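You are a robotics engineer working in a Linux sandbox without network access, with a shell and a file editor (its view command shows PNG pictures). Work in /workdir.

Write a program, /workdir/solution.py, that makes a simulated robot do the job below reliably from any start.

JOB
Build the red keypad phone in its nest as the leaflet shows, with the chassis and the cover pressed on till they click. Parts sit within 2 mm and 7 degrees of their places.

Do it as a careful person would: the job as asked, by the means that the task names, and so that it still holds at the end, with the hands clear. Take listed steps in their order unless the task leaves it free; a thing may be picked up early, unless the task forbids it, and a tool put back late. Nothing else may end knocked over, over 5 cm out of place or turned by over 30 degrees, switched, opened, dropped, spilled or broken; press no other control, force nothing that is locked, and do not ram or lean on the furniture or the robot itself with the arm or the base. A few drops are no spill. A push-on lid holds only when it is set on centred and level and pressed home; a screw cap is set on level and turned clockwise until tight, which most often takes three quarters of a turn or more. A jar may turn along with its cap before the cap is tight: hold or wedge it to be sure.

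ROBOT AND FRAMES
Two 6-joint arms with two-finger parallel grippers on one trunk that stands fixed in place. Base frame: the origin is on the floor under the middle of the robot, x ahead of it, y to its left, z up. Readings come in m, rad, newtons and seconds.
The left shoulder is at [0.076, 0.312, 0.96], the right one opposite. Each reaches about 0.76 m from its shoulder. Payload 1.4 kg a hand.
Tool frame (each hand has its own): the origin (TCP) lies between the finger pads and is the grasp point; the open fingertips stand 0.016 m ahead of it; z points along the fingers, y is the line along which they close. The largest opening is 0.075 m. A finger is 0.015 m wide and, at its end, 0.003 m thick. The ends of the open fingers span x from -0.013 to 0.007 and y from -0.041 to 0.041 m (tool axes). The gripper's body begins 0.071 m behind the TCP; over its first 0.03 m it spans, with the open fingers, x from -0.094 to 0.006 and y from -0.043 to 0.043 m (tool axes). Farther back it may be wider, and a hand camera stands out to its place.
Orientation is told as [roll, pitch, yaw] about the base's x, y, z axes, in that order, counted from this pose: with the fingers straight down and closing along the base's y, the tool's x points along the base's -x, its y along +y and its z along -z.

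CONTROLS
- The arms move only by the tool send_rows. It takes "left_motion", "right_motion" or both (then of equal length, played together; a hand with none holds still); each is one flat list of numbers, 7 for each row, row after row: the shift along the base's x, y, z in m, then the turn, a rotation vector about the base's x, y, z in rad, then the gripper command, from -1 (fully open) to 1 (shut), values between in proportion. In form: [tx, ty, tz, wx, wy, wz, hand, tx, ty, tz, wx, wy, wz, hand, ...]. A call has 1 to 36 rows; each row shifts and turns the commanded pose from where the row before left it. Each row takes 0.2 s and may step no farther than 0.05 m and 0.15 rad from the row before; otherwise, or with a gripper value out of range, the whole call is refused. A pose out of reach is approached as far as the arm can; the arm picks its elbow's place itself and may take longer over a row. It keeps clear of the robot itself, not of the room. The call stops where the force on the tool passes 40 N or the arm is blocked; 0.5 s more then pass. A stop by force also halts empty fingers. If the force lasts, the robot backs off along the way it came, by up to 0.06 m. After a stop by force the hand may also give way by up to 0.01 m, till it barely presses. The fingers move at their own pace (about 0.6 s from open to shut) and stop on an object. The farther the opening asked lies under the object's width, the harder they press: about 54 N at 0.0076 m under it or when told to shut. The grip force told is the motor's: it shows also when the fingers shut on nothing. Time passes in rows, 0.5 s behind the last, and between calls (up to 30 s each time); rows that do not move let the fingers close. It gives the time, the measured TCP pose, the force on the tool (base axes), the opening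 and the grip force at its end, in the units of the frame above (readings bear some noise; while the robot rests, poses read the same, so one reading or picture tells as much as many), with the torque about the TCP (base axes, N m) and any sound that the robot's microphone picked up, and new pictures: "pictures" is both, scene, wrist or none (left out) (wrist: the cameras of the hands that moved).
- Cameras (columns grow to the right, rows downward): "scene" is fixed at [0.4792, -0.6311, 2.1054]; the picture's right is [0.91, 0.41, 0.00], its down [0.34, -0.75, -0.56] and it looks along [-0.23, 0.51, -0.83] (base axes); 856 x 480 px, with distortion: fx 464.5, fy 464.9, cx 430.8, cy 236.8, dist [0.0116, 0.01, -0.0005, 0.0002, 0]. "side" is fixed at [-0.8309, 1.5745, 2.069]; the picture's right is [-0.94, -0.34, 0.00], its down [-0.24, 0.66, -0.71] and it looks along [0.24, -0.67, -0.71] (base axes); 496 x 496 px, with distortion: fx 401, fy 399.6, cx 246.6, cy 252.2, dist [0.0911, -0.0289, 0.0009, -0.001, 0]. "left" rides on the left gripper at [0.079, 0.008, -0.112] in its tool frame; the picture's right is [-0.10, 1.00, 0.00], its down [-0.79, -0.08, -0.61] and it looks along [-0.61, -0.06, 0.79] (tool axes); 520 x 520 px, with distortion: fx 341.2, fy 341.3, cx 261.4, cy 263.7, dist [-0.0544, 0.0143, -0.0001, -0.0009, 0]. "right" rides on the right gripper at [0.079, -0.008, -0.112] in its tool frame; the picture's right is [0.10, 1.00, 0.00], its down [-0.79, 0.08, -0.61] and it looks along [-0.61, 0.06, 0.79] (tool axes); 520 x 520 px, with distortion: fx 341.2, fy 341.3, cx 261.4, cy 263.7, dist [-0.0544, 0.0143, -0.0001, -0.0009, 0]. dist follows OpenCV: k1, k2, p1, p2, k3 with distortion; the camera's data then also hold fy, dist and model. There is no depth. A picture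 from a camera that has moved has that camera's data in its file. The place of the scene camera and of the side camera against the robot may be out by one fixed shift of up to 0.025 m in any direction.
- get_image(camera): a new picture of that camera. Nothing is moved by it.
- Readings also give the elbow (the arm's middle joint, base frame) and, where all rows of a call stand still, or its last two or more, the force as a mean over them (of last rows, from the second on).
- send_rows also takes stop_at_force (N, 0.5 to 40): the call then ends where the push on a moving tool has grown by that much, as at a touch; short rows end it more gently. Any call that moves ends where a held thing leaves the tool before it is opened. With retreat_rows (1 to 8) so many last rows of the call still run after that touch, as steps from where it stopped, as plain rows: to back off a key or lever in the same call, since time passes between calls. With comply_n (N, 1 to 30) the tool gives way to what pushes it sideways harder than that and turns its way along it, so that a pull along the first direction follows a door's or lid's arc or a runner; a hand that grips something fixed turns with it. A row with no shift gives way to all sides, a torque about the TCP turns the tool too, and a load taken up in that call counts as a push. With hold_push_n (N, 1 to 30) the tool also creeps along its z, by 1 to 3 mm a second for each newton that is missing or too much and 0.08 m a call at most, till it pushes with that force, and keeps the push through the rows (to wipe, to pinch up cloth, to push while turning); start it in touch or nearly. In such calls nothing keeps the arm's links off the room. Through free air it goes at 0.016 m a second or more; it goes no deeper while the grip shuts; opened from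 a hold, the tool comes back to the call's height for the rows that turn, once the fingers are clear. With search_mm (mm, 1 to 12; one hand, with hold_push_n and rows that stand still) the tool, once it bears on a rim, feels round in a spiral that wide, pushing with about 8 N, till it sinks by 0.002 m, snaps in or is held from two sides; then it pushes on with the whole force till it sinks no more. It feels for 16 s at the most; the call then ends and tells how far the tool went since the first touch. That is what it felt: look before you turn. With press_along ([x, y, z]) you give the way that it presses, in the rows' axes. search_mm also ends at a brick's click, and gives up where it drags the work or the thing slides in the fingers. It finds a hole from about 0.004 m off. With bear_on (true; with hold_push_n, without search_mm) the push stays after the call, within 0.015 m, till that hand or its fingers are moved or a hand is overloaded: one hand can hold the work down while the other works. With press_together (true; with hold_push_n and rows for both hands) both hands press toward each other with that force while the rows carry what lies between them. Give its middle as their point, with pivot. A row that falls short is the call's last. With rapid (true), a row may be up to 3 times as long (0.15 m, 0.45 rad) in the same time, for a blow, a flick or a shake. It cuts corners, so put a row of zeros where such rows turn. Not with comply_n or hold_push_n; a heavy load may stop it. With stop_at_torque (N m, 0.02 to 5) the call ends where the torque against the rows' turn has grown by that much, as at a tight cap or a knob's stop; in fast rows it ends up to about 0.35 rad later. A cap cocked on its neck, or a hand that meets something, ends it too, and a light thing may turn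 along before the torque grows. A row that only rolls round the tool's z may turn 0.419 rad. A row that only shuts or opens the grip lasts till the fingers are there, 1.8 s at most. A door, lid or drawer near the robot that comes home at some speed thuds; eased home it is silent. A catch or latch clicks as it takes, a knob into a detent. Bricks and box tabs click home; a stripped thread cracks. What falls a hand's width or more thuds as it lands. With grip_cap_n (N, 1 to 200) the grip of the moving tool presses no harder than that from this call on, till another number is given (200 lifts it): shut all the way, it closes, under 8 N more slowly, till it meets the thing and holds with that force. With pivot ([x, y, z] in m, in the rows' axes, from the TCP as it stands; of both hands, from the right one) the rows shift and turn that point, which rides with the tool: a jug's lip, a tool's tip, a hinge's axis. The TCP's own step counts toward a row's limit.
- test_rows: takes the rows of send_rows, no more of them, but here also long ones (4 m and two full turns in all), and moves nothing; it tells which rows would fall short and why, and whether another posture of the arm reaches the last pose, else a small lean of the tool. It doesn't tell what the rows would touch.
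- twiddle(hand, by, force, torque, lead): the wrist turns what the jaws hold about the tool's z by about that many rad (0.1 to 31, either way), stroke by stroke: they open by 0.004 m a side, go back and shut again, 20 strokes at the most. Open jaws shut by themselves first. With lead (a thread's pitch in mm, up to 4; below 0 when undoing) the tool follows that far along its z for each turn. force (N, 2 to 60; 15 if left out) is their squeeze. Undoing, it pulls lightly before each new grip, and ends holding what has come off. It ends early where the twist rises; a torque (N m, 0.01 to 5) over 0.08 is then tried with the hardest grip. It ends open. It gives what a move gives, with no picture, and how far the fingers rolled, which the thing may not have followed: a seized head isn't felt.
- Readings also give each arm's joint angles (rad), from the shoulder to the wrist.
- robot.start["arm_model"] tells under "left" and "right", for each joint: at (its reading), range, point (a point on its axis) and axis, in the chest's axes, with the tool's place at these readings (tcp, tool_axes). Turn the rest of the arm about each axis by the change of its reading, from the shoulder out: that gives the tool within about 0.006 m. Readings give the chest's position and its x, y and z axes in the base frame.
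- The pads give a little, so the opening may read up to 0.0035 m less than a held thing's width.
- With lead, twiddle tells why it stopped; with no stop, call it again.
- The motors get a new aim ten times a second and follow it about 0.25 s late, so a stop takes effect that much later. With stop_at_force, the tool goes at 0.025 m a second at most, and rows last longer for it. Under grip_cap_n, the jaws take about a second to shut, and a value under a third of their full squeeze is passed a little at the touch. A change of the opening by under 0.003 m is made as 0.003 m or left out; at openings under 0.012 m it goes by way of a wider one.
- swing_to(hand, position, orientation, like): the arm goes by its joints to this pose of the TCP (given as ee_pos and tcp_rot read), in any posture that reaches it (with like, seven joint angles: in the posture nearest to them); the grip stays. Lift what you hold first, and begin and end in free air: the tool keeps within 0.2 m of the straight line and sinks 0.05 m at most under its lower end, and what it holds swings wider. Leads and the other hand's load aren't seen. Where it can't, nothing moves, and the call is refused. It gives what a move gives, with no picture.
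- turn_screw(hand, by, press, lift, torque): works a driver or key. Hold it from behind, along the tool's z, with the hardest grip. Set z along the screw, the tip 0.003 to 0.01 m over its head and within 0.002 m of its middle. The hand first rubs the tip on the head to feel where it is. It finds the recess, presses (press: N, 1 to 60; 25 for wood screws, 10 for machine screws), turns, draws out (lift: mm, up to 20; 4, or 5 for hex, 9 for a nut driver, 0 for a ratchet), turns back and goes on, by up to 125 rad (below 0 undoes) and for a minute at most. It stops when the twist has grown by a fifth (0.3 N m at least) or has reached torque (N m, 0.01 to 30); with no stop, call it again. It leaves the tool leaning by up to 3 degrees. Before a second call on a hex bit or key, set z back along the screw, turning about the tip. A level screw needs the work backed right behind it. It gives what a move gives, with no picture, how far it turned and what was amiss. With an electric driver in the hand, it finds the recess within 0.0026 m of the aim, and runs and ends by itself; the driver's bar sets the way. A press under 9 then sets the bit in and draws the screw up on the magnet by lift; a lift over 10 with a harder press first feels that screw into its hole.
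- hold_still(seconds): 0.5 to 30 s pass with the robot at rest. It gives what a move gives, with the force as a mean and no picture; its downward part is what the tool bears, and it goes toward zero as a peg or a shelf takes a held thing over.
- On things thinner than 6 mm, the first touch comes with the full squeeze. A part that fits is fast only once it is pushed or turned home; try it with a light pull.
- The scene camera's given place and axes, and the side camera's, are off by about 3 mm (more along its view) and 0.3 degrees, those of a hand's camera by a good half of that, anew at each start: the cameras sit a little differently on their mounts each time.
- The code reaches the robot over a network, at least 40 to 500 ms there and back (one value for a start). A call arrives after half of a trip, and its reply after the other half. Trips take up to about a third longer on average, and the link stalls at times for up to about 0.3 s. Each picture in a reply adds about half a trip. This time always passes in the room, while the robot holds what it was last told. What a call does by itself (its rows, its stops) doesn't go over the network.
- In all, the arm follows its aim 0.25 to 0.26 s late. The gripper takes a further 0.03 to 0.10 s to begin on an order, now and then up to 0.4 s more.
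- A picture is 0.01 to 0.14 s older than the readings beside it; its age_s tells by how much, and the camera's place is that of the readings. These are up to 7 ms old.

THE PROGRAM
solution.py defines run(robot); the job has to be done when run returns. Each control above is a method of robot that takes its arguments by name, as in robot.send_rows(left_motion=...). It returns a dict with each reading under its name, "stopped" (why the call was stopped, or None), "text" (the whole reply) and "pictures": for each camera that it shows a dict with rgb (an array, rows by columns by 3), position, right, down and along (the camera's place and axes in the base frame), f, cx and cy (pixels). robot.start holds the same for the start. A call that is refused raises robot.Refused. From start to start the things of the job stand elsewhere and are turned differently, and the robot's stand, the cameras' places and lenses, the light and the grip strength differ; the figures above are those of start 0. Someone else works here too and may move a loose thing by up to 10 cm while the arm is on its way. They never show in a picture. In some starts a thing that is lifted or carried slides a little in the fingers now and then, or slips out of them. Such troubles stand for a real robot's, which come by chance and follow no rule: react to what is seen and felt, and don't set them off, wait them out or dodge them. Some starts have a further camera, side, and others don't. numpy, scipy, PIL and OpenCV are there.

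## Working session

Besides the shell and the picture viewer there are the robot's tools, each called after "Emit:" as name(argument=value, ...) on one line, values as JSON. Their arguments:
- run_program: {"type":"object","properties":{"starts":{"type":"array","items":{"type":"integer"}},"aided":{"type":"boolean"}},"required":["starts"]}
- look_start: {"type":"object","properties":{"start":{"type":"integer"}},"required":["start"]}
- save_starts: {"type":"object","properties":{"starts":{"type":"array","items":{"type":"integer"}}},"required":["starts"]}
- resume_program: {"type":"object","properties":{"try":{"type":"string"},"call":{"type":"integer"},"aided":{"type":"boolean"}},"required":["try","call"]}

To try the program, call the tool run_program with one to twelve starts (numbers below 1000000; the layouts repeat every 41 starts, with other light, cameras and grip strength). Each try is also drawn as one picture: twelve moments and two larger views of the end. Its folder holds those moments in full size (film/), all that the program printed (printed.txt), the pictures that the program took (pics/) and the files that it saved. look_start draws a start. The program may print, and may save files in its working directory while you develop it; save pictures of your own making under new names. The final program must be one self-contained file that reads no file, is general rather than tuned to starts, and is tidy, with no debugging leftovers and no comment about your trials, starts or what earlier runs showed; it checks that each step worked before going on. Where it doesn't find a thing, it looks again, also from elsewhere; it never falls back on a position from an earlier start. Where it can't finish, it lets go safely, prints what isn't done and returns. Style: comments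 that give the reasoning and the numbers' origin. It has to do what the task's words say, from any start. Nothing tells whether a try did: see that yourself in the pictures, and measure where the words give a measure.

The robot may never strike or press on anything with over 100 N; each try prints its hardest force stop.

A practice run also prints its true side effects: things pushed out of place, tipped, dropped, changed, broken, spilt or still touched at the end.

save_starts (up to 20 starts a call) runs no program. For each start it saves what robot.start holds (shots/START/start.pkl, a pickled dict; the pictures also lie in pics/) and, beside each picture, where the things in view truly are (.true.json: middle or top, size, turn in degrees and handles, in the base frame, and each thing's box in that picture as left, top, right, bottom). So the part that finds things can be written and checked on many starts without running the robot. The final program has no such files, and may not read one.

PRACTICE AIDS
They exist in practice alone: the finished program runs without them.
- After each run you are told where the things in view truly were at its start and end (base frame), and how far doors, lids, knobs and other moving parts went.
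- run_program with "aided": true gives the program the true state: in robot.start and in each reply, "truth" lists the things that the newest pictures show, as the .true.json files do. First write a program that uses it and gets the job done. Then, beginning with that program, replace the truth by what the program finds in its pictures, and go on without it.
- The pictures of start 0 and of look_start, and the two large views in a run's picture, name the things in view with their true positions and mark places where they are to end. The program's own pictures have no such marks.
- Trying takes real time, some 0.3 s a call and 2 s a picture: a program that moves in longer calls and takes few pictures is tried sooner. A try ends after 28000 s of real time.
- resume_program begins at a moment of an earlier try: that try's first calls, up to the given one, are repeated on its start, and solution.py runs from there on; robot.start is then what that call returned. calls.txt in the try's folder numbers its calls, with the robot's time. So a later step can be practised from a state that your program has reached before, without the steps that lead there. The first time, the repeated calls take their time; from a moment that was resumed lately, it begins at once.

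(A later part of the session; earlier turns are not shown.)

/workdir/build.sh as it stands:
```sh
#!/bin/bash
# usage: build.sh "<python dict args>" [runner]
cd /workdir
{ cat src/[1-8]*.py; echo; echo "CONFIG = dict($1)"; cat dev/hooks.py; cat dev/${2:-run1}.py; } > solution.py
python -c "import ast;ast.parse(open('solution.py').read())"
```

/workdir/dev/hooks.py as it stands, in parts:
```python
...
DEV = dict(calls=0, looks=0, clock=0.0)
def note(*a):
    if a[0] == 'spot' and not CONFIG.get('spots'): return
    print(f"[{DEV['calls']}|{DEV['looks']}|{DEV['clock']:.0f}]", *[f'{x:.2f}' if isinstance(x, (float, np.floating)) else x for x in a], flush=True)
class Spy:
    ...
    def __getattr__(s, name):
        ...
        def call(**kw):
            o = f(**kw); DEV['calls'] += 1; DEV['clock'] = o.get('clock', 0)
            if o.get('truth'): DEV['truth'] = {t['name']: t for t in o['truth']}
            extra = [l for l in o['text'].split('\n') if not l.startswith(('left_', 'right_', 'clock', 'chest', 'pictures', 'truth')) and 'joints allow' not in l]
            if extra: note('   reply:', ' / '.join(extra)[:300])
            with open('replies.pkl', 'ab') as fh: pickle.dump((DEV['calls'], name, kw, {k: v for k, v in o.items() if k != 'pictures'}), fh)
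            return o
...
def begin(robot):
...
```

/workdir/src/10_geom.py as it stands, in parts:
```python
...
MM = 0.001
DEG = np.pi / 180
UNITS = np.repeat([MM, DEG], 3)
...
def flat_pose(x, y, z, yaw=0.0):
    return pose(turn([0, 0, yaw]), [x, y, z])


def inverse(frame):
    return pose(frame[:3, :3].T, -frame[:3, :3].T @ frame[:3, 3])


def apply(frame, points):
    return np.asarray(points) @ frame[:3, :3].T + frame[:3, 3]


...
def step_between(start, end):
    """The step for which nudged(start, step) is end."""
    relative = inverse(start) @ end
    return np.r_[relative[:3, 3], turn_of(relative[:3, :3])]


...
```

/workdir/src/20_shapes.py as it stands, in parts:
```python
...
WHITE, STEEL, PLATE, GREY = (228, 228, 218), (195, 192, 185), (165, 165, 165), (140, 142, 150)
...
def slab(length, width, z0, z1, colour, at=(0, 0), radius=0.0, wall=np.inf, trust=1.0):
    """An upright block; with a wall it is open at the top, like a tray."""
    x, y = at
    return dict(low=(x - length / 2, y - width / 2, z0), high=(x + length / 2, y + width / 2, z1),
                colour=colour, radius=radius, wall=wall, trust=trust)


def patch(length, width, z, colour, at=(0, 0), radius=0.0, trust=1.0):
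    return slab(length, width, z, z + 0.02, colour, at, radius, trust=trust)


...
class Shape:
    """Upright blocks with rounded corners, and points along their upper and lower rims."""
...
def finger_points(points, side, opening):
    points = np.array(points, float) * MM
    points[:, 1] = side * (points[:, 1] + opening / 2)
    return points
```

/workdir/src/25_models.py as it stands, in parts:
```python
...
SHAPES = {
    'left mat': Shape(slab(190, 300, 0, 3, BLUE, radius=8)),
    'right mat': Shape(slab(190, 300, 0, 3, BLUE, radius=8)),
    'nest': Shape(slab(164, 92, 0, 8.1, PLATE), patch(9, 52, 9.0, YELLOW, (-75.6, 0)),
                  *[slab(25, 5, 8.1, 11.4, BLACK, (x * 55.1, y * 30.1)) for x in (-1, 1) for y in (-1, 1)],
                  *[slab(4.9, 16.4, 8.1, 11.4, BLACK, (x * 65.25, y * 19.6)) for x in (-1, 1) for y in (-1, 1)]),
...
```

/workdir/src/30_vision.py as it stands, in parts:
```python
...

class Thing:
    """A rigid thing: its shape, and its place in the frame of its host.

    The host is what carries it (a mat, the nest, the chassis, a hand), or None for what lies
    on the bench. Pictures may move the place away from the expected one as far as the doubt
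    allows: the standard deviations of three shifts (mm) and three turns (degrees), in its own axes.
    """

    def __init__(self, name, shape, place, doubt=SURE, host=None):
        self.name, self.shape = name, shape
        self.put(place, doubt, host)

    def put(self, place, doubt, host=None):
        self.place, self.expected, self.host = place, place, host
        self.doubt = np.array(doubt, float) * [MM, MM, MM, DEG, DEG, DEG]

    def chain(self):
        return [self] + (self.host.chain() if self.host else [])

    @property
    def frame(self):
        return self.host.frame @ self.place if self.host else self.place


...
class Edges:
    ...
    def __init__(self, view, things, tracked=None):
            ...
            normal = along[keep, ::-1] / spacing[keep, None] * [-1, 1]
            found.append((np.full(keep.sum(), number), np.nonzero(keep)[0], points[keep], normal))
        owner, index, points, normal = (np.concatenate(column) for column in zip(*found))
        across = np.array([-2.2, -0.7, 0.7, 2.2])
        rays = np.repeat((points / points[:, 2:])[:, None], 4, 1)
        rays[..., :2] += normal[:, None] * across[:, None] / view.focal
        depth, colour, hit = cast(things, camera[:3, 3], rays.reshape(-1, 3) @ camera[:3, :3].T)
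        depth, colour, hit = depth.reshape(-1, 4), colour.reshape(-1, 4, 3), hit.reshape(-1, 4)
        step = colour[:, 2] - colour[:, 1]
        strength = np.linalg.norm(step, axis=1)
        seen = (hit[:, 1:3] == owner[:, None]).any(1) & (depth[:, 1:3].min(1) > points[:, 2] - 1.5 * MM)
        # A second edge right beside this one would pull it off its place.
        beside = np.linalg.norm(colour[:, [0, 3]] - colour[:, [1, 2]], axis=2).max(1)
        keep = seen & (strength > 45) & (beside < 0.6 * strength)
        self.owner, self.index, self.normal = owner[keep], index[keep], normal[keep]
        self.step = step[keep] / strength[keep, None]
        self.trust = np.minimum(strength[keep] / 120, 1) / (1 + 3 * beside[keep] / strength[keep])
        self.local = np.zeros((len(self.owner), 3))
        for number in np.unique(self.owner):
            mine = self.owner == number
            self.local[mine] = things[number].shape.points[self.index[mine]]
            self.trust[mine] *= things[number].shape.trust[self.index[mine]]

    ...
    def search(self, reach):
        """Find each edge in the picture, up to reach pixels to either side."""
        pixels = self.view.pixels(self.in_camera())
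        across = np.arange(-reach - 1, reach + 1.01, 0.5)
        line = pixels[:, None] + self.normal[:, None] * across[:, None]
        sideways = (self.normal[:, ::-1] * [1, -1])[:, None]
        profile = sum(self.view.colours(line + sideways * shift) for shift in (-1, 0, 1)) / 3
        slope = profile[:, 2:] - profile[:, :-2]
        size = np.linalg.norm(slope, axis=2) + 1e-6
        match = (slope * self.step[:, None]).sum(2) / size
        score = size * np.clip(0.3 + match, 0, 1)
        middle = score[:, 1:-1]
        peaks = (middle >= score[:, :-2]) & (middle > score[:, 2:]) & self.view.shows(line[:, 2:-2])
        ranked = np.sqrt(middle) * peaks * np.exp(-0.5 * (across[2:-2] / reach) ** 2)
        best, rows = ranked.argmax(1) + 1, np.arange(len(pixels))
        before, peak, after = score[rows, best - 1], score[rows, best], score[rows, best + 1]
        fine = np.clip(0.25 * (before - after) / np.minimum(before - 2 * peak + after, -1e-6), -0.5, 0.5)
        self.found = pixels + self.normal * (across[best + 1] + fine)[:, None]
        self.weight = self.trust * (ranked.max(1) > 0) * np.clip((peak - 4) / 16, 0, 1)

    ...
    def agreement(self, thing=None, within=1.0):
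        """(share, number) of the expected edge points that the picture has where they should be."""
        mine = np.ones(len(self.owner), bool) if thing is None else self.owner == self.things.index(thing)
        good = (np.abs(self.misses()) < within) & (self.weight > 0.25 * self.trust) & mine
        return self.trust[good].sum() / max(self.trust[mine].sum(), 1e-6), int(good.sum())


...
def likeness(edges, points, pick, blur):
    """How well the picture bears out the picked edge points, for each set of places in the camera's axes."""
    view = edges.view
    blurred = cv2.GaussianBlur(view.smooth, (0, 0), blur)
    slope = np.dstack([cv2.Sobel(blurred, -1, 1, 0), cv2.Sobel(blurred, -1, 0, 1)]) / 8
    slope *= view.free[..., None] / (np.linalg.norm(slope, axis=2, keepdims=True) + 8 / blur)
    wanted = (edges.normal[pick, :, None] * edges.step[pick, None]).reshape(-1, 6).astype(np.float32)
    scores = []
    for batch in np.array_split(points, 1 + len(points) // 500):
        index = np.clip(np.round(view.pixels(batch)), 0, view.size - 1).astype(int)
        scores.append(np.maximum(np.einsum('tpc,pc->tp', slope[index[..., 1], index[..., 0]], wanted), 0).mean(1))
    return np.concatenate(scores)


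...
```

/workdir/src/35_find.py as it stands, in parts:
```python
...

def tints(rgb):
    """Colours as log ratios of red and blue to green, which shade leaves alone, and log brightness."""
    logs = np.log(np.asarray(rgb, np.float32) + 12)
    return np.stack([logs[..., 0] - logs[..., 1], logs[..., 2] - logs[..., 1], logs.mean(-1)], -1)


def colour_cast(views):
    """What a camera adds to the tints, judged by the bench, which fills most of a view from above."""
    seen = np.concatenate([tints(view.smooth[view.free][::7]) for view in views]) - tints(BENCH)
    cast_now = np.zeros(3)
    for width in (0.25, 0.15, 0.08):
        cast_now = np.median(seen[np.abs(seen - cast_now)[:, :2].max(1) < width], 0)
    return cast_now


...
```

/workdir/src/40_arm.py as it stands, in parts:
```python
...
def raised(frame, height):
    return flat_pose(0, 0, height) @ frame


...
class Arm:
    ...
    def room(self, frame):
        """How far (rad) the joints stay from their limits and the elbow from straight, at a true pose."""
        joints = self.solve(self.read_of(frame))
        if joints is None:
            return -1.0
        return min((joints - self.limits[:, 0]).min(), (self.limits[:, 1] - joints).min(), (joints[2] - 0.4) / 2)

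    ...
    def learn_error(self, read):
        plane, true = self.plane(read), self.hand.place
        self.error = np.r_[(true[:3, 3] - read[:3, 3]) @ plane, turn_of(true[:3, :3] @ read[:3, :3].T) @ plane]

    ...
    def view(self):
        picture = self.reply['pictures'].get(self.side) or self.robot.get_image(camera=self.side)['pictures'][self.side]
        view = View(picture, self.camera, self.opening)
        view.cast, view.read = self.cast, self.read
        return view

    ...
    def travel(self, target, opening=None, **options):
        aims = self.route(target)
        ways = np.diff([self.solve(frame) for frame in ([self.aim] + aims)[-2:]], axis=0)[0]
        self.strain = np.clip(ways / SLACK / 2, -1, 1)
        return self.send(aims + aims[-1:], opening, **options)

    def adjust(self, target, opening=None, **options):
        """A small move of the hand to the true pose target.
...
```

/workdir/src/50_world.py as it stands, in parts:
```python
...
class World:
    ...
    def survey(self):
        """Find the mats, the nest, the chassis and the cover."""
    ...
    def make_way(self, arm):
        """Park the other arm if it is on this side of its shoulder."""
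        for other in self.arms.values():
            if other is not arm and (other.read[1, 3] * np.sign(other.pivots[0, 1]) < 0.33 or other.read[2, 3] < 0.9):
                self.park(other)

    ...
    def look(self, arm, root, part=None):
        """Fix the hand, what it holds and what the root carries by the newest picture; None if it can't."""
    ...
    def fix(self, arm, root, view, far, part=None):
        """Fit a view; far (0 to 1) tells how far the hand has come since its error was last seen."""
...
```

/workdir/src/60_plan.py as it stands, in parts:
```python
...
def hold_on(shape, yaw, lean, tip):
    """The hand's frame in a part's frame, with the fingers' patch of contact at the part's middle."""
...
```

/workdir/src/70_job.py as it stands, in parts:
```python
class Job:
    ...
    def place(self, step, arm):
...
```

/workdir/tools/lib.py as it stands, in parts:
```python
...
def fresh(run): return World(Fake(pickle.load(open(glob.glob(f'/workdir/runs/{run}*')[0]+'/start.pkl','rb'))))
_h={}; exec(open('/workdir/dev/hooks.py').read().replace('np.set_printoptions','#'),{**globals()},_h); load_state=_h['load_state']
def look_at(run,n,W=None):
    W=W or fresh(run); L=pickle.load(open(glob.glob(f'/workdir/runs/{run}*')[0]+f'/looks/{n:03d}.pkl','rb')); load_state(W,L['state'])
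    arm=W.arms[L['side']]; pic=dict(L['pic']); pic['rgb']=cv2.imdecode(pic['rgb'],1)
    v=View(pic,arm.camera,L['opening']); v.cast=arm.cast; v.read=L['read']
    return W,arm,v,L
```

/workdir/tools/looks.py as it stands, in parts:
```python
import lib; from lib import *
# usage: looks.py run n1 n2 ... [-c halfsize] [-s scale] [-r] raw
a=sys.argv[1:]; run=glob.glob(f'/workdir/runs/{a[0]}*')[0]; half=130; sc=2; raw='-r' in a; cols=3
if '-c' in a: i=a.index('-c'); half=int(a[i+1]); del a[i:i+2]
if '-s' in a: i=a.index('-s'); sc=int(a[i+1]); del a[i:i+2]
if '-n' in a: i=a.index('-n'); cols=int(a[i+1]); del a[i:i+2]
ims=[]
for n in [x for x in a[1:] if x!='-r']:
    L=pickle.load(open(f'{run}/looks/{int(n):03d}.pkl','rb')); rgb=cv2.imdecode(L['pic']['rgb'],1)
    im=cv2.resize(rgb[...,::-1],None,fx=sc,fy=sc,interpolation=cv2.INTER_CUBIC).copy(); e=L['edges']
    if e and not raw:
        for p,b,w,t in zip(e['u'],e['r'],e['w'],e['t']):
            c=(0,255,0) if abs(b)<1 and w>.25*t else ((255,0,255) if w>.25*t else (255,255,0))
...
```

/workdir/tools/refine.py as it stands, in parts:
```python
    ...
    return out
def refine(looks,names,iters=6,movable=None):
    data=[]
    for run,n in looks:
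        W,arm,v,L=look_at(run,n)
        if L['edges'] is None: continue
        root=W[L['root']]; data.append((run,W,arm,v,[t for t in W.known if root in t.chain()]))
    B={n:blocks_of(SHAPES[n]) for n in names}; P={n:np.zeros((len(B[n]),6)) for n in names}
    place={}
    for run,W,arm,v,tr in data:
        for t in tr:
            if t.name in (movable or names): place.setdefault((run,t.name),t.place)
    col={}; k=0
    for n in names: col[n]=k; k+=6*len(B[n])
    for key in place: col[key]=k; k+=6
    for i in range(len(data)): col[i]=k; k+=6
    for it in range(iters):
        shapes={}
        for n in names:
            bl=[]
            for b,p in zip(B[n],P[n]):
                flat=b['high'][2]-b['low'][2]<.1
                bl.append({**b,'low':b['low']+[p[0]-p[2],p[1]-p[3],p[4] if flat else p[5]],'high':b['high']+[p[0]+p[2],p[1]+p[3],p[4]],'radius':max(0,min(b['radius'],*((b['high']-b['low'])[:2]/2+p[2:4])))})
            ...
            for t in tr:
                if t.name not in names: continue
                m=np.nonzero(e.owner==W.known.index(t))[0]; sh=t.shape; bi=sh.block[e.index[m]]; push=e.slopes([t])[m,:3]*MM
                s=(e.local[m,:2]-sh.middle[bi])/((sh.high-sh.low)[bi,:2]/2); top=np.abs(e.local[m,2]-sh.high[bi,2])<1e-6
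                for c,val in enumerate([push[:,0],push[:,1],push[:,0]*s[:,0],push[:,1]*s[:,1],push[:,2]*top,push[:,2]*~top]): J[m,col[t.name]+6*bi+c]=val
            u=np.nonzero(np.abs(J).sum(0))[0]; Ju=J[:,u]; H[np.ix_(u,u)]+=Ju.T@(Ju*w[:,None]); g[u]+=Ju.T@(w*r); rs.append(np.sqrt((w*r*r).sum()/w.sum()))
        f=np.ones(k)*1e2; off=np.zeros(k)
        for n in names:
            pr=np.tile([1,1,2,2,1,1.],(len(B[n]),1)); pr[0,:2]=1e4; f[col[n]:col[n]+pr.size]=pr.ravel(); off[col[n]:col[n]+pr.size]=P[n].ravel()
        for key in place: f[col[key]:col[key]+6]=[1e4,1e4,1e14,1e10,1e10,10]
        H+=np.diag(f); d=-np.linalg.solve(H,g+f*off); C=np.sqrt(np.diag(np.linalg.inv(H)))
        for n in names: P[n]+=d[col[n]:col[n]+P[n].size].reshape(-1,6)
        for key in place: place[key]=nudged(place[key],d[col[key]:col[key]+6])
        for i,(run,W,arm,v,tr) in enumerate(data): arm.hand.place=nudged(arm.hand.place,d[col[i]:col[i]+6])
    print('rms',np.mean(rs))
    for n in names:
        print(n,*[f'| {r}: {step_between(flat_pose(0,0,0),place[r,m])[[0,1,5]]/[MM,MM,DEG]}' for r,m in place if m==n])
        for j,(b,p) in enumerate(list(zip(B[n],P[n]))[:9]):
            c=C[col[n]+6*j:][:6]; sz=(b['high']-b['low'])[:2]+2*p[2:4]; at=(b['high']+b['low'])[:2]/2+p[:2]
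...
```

View /workdir/view/p.png

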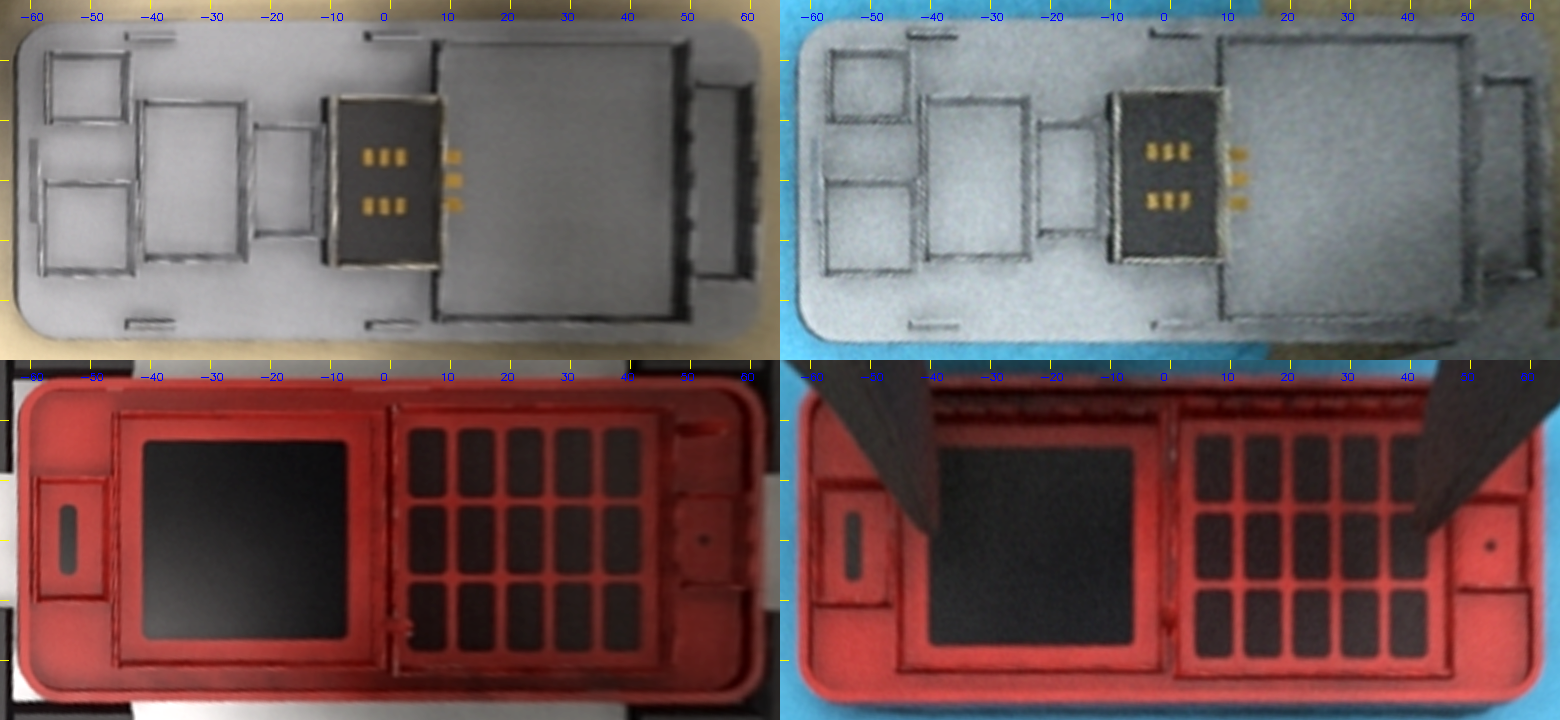

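```bash
cd /workdir && cat > tools/agree.py <<'EOF'
import lib; from lib import *
out=[]
for run,ns in (('015',[9,14,19,27,32,41,50,62,72,78,79,80]),('014',[7,12,17,26,29,31]),('013',[7,11,17,20,27,30])):
    for n in ns:
        W,arm,v,L=look_at(run,n); t0=time.time(); arm.learn_error(v.read)
        e=W.fix(arm,W[L['root']],v,0.05); out.append(f"{run}/{n}:{e.agreement()[0]:.2f},{e.agreement()[1]}" if e else 'None')
print(*out)
EOF
export OMP_NUM_THREADS=1 OPENBLAS_NUM_THREADS=1; time python tools/agree.py; python - <<'EOF'
s=open('/workdir/src/35_find.py').read()
a=s.index('def tints'); b=s.index('def colour_cast')
t=s[a:b]; s=s[:a]+s[b:]
open('/workdir/src/35_find.py','w').write(s)
s=open('/workdir/src/30_vision.py').read()
s=s.replace("class Thing:", t+'''def hues(rgb):
    """Tints with the brightness played down: a shadow can reverse its step at an edge, but not the hue's."""
    return tints(rgb) * np.float32([1, 1, 0.4])


class Thing:''')
s=s.replace("""        self.step = step[keep] / strength[keep, None]
""","""        self.step = hues(colour[keep, 2]) - hues(colour[keep, 1])
        self.step /= np.linalg.norm(self.step, axis=1, keepdims=True)
""")
s=s.replace("""        slope = profile[:, 2:] - profile[:, :-2]
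        size = np.linalg.norm(slope, axis=2) + 1e-6
        match = (slope * self.step[:, None]).sum(2) / size
""","""        size = np.linalg.norm(profile[:, 2:] - profile[:, :-2], axis=2)
        hue = hues(np.maximum(profile, 0))
        slope = cv2.blur(hue[:, 2:] - hue[:, :-2], (3, 1))
        match = (slope * self.step[:, None]).sum(2) / (np.linalg.norm(slope, axis=2) + 1e-6)
""")
s=s.replace("blurred = cv2.GaussianBlur(view.smooth, (0, 0), blur)","blurred = cv2.GaussianBlur(hues(view.smooth), (0, 0), blur)")
s=s.replace("keepdims=True) + 8 / blur)","keepdims=True) + 0.035 / blur)")
open('/workdir/src/30_vision.py','w').write(s)
EOF
time python tools/agree.py
```

```text
015/9:0.99,673 015/14:0.99,608 015/19:0.99,607 015/27:0.94,551 015/32:0.93,627 015/41:0.83,347 015/50:0.82,500 015/62:0.86,581 015/72:0.97,420 015/78:0.54,89 015/79:0.58,98 015/80:0.52,92 014/7:0.97,428 014/12:0.92,535 014/17:0.93,550 014/26:0.75,94 014/29:0.88,113 014/31:0.83,101 013/7:0.94,398 013/11:0.99,515 013/17:0.99,558 013/20:0.98,665 013/27:0.83,268 013/30:0.87,463
015/9:0.98,663 015/14:0.98,601 015/19:0.99,607 015/27:0.92,555 015/32:0.93,620 015/41:0.84,362 015/50:0.91,552 015/62:0.89,601 015/72:0.96,406 015/78:0.71,114 015/79:0.61,104 015/80:0.61,108 014/7:0.98,435 014/12:0.96,564 014/17:0.94,556 014/26:0.83,100 014/29:0.94,120 014/31:0.94,117 013/7:0.99,420 013/11:1.00,517 013/17:0.99,556 013/20:0.98,669 013/27:0.91,307 013/30:0.85,466
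real	0m6.596s
user	0m6.347s
sys	0m0.236s

real	0m6.150s
user	0m6.015s
sys	0m0.132s
```

```bash
cd /workdir && export OMP_NUM_THREADS=1 OPENBLAS_NUM_THREADS=1; python - <<'EOF'
s=open('/workdir/tools/refine.py').read()
s=s.replace("def refine(looks,names,iters=6,movable=None):","def refine(looks,names,iters=6,movable=None,free=[1e4,1e4,1e14,1e10,1e10,10],show=9):")
s=s.replace("(movable or names)","(names if movable is None else movable)")
s=s.replace("=[1e4,1e4,1e14,1e10,1e10,10]\n","=free\n")
s=s.replace("[:9]","[:show]")
s=s.replace("    for n in names:\n        print(n,","    for key in place: print(key,step_between(flat_pose(0,0,0),place[key])/UNITS,C[col[key]+2]/MM)\n    for n in names:\n        print(n,")
s=s.replace("pr[0,:2]=1e4;","pr[0,:2]=1e4; pr[0,4]=1e4 if movable is not None else 1;")
open('/workdir/tools/refine.py','w').write(s)
EOF
cat > tools/r2.py <<'EOF'
from refine import *
refine([('015',n) for n in (18,19,24,25,26,27,31,32,37,38,39,40,41,46,47,49,50,55)]+[('012',n) for n in(21,28,29,39,50,51,52,58)],['nest'],movable=['face shell'],free=[1e4]*3+[10]*3,show=10)
EOF
python tools/r2.py; python tools/looks.py 015 24 37 46 -c 260 -s 1
```

```text
rms 0.23665618878424602
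('015', 'face shell') [-0.35 -0.02  7.62  0.65  0.37  0.22] 0.14732695479878075
('012', 'face shell') [-0.34  0.01  7.48  0.93  0.12  0.02] 0.14908660477930544
nest
    162.93 x 91.78 at (0.00,0.00) top 8.10±0.01 low -1.05±0.27
    9.29 x 51.79 at (-75.96,-0.28) top 9.36±0.14 
    24.66 x 4.83 at (-55.03,-30.24) top 11.37±0.17 low 7.97±0.17
    24.67 x 4.76 at (-55.19,29.68) top 12.02±0.14 low 8.04±0.18
    25.01 x 4.96 at (54.48,-30.27) top 10.62±0.24 low 7.80±0.21
    24.40 x 4.47 at (54.52,29.84) top 11.63±0.19 low 7.31±0.23
    4.30 x 16.18 at (-65.40,-19.50) top 10.80±0.14 low 8.40±0.34
    4.42 x 15.99 at (-65.52,19.04) top 11.65±0.14 low 8.82±0.18
    4.70 x 16.17 at (64.62,-19.77) top 10.96±0.21 low 8.10±1.00
    4.59 x 16.43 at (64.50,19.58) top 11.46±0.22 low 7.78±0.27
```

View /workdir/view/p.png

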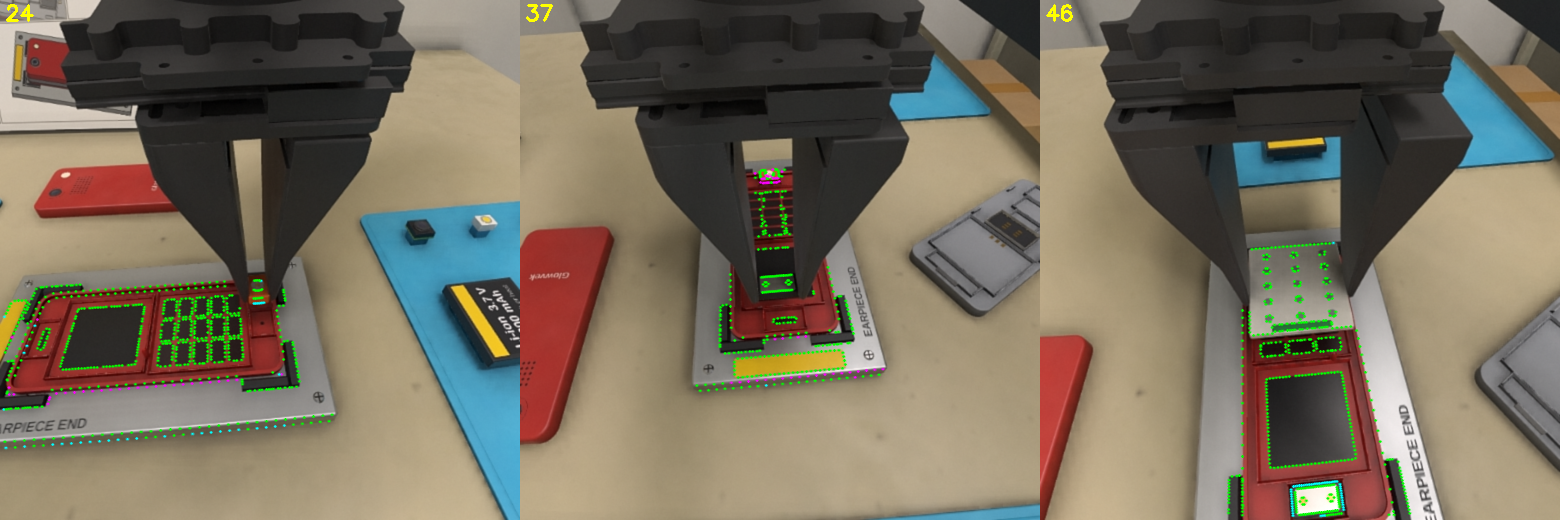

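```bash
cd /workdir && python - <<'EOF'
s=open('/workdir/src/30_vision.py').read()
s=s.replace("""        step = colour[:, 2] - colour[:, 1]
        strength = np.linalg.norm(step, axis=1)
""","""        steps = np.diff(hues(colour), axis=1)
        # The three steps' strengths, in brightness or in hue, on the scale of the colour values.
        sizes = np.maximum(np.linalg.norm(np.diff(colour, axis=1), axis=2), 300 * np.linalg.norm(steps[..., :2], axis=2))
        strength, beside = sizes[:, 1], sizes[:, [0, 2]].max(1)
""")
s=s.replace("""        beside = np.linalg.norm(colour[:, [0, 3]] - colour[:, [1, 2]], axis=2).max(1)
""","")
s=s.replace("""        self.step = hues(colour[keep, 2]) - hues(colour[keep, 1])
        self.step /= np.linalg.norm(self.step, axis=1, keepdims=True)
""","""        self.step = steps[keep, 1] / np.linalg.norm(steps[keep, 1], axis=1, keepdims=True)
""")
open('/workdir/src/30_vision.py','w').write(s)
s=open('/workdir/src/25_models.py').read()
s=s.replace("Shape(slab(164, 92, 0, 8.1, PLATE), patch(9,","Shape(slab(163.5, 91.7, 0, 8.05, PLATE, trust=0), patch(163.5, 91.7, 8.1, PLATE, trust=0.5),\n                  patch(9,")
open('/workdir/src/25_models.py','w').write(s)
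s=open('/workdir/dev/hooks.py').read()
s=s.replace("DEV['clock'] = o.get('clock', 0)","DEV['clock'] = o.get('clock', DEV['clock'])").replace("'pictures', 'truth'))","'pictures', 'truth', 'taken'))")
s=s.replace("*[f'{x:.2f}' if isinstance(x, (float, np.floating)) else x for x in a]","*[f'{x:.2f}' if isinstance(x, (float, np.floating)) else (f'({x[0]:.2f} {x[1]})' if isinstance(x, tuple) else x) for x in a]")
open('/workdir/dev/hooks.py','w').write(s)
EOF
cat > dev/photo2.py <<'EOF'
def run(robot):
    job, index = begin(robot); W = job.world
    W.survey(); nest = W['nest']
    for side in ('right', 'left'):
        arm = W.arms[side]; W.make_way(arm)
        for name in (['nest', 'chassis'] if side == 'right' else ['battery cover', 'chassis', 'nest']):
            part = W[name]
            for q in range(4):
                for x, lean, h in ((-25, 0, 0.02), (25, 15, 0.035)):
                    t = raised(part.frame @ flat_pose(x * MM, 0, 0) @ hold_on(part.shape, q * np.pi / 2, lean * DEG, 0.002), h + 0.005)
                    if arm.room(t) > 0.07 and arm.room(raised(t, 0.04)) > 0.07:
                        arm.travel(t, 0.075); e = W.look(arm, part); note('photo', name, q, lean, e and e.agreement())
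    for lean, q, opening in ((0, 0, 0.0), (0, 0, 0.03), (20, 0, 0.03), (-15, 0, 0.03), (0, 1, 0.03), (35, 1, 0.03)):
        t = nest.frame @ flat_pose(0, 0, 8.1 * MM) @ hold_on(SHAPES['display'], q * np.pi / 2, lean * DEG, 0.0)
        if arm.room(t) < 0.07: continue
        arm.travel(raised(t, 0.012), opening); W.look(arm, nest)
        for d in (2, 5):
            arm.adjust(raised(t, -d * MM)); W.look(arm, nest)
            tips = np.array([apply(inverse(nest.frame) @ arm.hand.place, finger_points([(5.4, 0, 15.1), (-6.3, 0, 15.1)], s, arm.opening))[:, 2] for s in (-1, 1)]).ravel() / MM - 8.1
            note('touch', lean, q, opening, 'tips', tips * 10, 'F', np.array(arm.reply['left_force']), 'lag', (arm.aim - arm.read)[:3, 3] / MM)
        arm.adjust(raised(t, 0.02), pictures='none')
EOF
./build.sh "" photo2
```

```text
(no output)
```

Emit:
run_program(starts=[45])

```text
start 45: the program ran to its end; ended at 197 s after 52 calls; force stops 0; side effects: none; picture: runs/016_start45/film.png
truly, at the start (base frame, m): face shell middle [0.263, 0.246, 0.755], turned -92.0 degrees; earpiece middle [0.494, 0.28, 0.752], turned -92.0 degrees; display middle [0.428, 0.283, 0.752], turned -92.0 degrees; keypad middle [0.425, 0.199, 0.752], turned -92.0 degrees; microphone middle [0.491, 0.196, 0.752], turned -92.0 degrees; main board middle [0.349, 0.243, 0.751], turned -92.0 degrees; camera middle [0.441, -0.149, 0.753], turned -88.0 degrees; torch lamp middle [0.443, -0.193, 0.753], turned -88.0 degrees; loudspeaker middle [0.378, -0.276, 0.753], turned -88.0 degrees; vibration motor middle [0.445, -0.237, 0.753], turned -88.0 degrees; small battery middle [0.373, -0.162, 0.753], turned -88.0 degrees; aerial middle [0.376, -0.224, 0.753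], turned -88.0 degrees; test card middle [0.446, -0.281, 0.75], turned -88.0 degrees; chassis middle [0.239, 0.016, 0.746], turned 28.0 degrees; battery cover middle [0.516, 0.047, 0.744], turned -91.0 degrees; blue parts mat middle [0.324, -0.22, 0.745], turned -88.0 degrees
truly, at the end (base frame, m): face shell middle [0.263, 0.246, 0.755], turned -92.0 degrees; earpiece middle [0.494, 0.28, 0.752], turned -92.0 degrees; display middle [0.428, 0.283, 0.752], turned -92.0 degrees; keypad middle [0.425, 0.199, 0.752], turned -92.0 degrees; microphone middle [0.491, 0.196, 0.752], turned -92.0 degrees; main board middle [0.349, 0.243, 0.751], turned -92.0 degrees; camera middle [0.441, -0.149, 0.753], turned -88.0 degrees; torch lamp middle [0.443, -0.193, 0.753], turned -88.0 degrees; loudspeaker middle [0.378, -0.276, 0.753], turned -88.0 degrees; small battery middle [0.373, -0.162, 0.753], turned -88.0 degrees; aerial middle [0.376, -0.224, 0.753], turned -88.0 degrees; test card middle [0.446, -0.281, 0.75], turned -88.0 degrees; chassis middle [0.239, 0.016, 0.746], turned 28.0 degrees; battery cover middle [0.516, 0.047, 0.744], turned -91.0 degrees; blue parts mat middle [0.371, 0.242, 0.745], turned -92.0 degrees; blue parts mat middle [0.324, -0.22, 0.745], turned -88.0 degrees
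[9|7|59] photo nest 1 0 (0.83 257)
[10|8|62] photo nest 1 15 (0.87 285)
[11|9|68] photo nest 2 0 (0.96 220)
[12|10|71] photo nest 2 15 (0.82 223)
[13|11|76] photo chassis 0 0 (0.69 102)
[14|12|79] photo chassis 0 15 (0.78 103)
[15|12|82]    reply: right hand out of reach, approached as far as the arm can: row 10 (row 10: the arm would meet the robot's body; short by 0.002 m and 0.087 rad)
[15|13|82] photo chassis 1 0 (0.83 110)
[16|14|86] photo chassis 1 15 (0.82 124)
[18|15|99] photo battery cover 2 0 (0.97 100)
[19|16|104]    weak look chassis None
[19|16|104] photo chassis 0 0 None
[20|17|107] photo chassis 0 15 (0.60 82)
[21|17|111]    reply: left hand out of reach, approached as far as the arm can: row 17 (row 17: the arm would meet the robot's body; short by 0.0 m and 0.105 rad)
[21|18|111] photo chassis 2 0 (0.81 110)
[22|19|116] photo chassis 2 15 (0.70 93)
[23|19|122]    reply: left hand out of reach, approached as far as the arm can: row 22 (row 22: the arm would meet the robot's body; short by 0.011 m and 0.0 rad)
[23|20|122] photo chassis 3 0 (0.67 119)
[24|21|125] photo chassis 3 15 (0.82 127)
[25|22|130] photo nest 0 0 (0.87 236)
[26|23|133] photo nest 0 15 (0.91 158)
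[27|24|138] photo nest 1 0 (0.82 225)
[28|25|141] photo nest 1 15 (0.86 284)
[30|27|149] touch 0 0 0.00 tips [15.6 15.4 15.6 15.4] F [-4.5  4.3  3.4] lag [-0.7  0.6 -4.5]
[31|28|150] touch 0 0 0.00 tips [17.3 17.4 17.3 17.4] F [-1.8  2.3  3.5] lag [ -1.5   0.6 -10.8]
[34|30|156] touch 0 0 0.03 tips [19.9 19.6 19.9 19.7] F [-1.5  0.9  0.4] lag [ 1.1 -2.2 -0.1]
[35|31|157] touch 0 0 0.03 tips [18.5 18.5 19.2 19.2] F [ 0.9 -1.1  5.4] lag [-0.2 -1.0 -7.8]
[38|33|163] touch 20 0 0.03 tips [21.1 60.4 20.5 59.8] F [-1.7  0.6  3.3] lag [ 2.1 -0.2 -2.6]
[39|34|165] touch 20 0 0.03 tips [22.1 62.0 20.6 60.6] F [-1.1  0.1  7.2] lag [ 3.3 -1.2 -9.4]
[42|36|171] touch -15 0 0.03 tips [51.2 21.6 53.5 23.9] F [-1.0  1.7  2.5] lag [ 0.7  0.1 -3.8]
[43|37|172] touch -15 0 0.03 tips [52.5 22.6 53.6 23.7] F [-2.3  1.5  3.8] lag [ -0.5   2.0 -10.7]
[46|39|182] touch 0 1 0.03 tips [19.1 17.8 21.7 20.4] F [-2.4  2.1  2.7] lag [ 3.1 -2.4 -3.7]
[47|40|184] touch 0 1 0.03 tips [18.7 17.3 19.8 18.3] F [-0.6  1.2  5.8] lag [  4.5  -3.3 -10.3]
[50|42|193] touch 35 1 0.03 tips [18.7 85.5 19.2 86.0] F [-1.4  0.8  2.9] lag [-0.2  1.2 -2.2]
[51|43|195] touch 35 1 0.03 tips [18.4 86.1 18.4 86.1] F [-1.6  0.3  6.4] lag [-2.0  0.5 -8.6]
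```

```bash
cd /workdir && cut -c1-150 runs/016*/printed.txt
```

```text
[9|7|59] photo nest 1 0 (0.83 257)
[10|8|62] photo nest 1 15 (0.87 285)
[11|9|68] photo nest 2 0 (0.96 220)
[12|10|71] photo nest 2 15 (0.82 223)
[13|11|76] photo chassis 0 0 (0.69 102)
[14|12|79] photo chassis 0 15 (0.78 103)
[15|12|82]    reply: right hand out of reach, approached as far as the arm can: row 10 (row 10: the arm would meet the robot's body; short by 0.002 m 
[15|13|82] photo chassis 1 0 (0.83 110)
[16|14|86] photo chassis 1 15 (0.82 124)
[18|15|99] photo battery cover 2 0 (0.97 100)
[19|16|104]    weak look chassis None
[19|16|104] photo chassis 0 0 None
[20|17|107] photo chassis 0 15 (0.60 82)
[21|17|111]    reply: left hand out of reach, approached as far as the arm can: row 17 (row 17: the arm would meet the robot's body; short by 0.0 m an
[21|18|111] photo chassis 2 0 (0.81 110)
[22|19|116] photo chassis 2 15 (0.70 93)
[23|19|122]    reply: left hand out of reach, approached as far as the arm can: row 22 (row 22: the arm would meet the robot's body; short by 0.011 m 
[23|20|122] photo chassis 3 0 (0.67 119)
[24|21|125] photo chassis 3 15 (0.82 127)
[25|22|130] photo nest 0 0 (0.87 236)
[26|23|133] photo nest 0 15 (0.91 158)
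[27|24|138] photo nest 1 0 (0.82 225)
[28|25|141] photo nest 1 15 (0.86 284)
[30|27|149] touch 0 0 0.00 tips [15.6 15.4 15.6 15.4] F [-4.5  4.3  3.4] lag [-0.7  0.6 -4.5]
[31|28|150] touch 0 0 0.00 tips [17.3 17.4 17.3 17.4] F [-1.8  2.3  3.5] lag [ -1.5   0.6 -10.8]
[34|30|156] touch 0 0 0.03 tips [19.9 19.6 19.9 19.7] F [-1.5  0.9  0.4] lag [ 1.1 -2.2 -0.1]
[35|31|157] touch 0 0 0.03 tips [18.5 18.5 19.2 19.2] F [ 0.9 -1.1  5.4] lag [-0.2 -1.0 -7.8]
[38|33|163] touch 20 0 0.03 tips [21.1 60.4 20.5 59.8] F [-1.7  0.6  3.3] lag [ 2.1 -0.2 -2.6]
[39|34|165] touch 20 0 0.03 tips [22.1 62.0 20.6 60.6] F [-1.1  0.1  7.2] lag [ 3.3 -1.2 -9.4]
[42|36|171] touch -15 0 0.03 tips [51.2 21.6 53.5 23.9] F [-1.0  1.7  2.5] lag [ 0.7  0.1 -3.8]
[43|37|172] touch -15 0 0.03 tips [52.5 22.6 53.6 23.7] F [-2.3  1.5  3.8] lag [ -0.5   2.0 -10.7]
[46|39|182] touch 0 1 0.03 tips [19.1 17.8 21.7 20.4] F [-2.4  2.1  2.7] lag [ 3.1 -2.4 -3.7]
[47|40|184] touch 0 1 0.03 tips [18.7 17.3 19.8 18.3] F [-0.6  1.2  5.8] lag [  4.5  -3.3 -10.3]
[50|42|193] touch 35 1 0.03 tips [18.7 85.5 19.2 86.0] F [-1.4  0.8  2.9] lag [-0.2  1.2 -2.2]
[51|43|195] touch 35 1 0.03 tips [18.4 86.1 18.4 86.1] F [-1.6  0.3  6.4] lag [-2.0  0.5 -8.6]
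```

```bash
cd /workdir && export OMP_NUM_THREADS=1 OPENBLAS_NUM_THREADS=1; python tools/looks.py 016 11 13 14 18 20 21 -c 150
```

```text
(no output)
```

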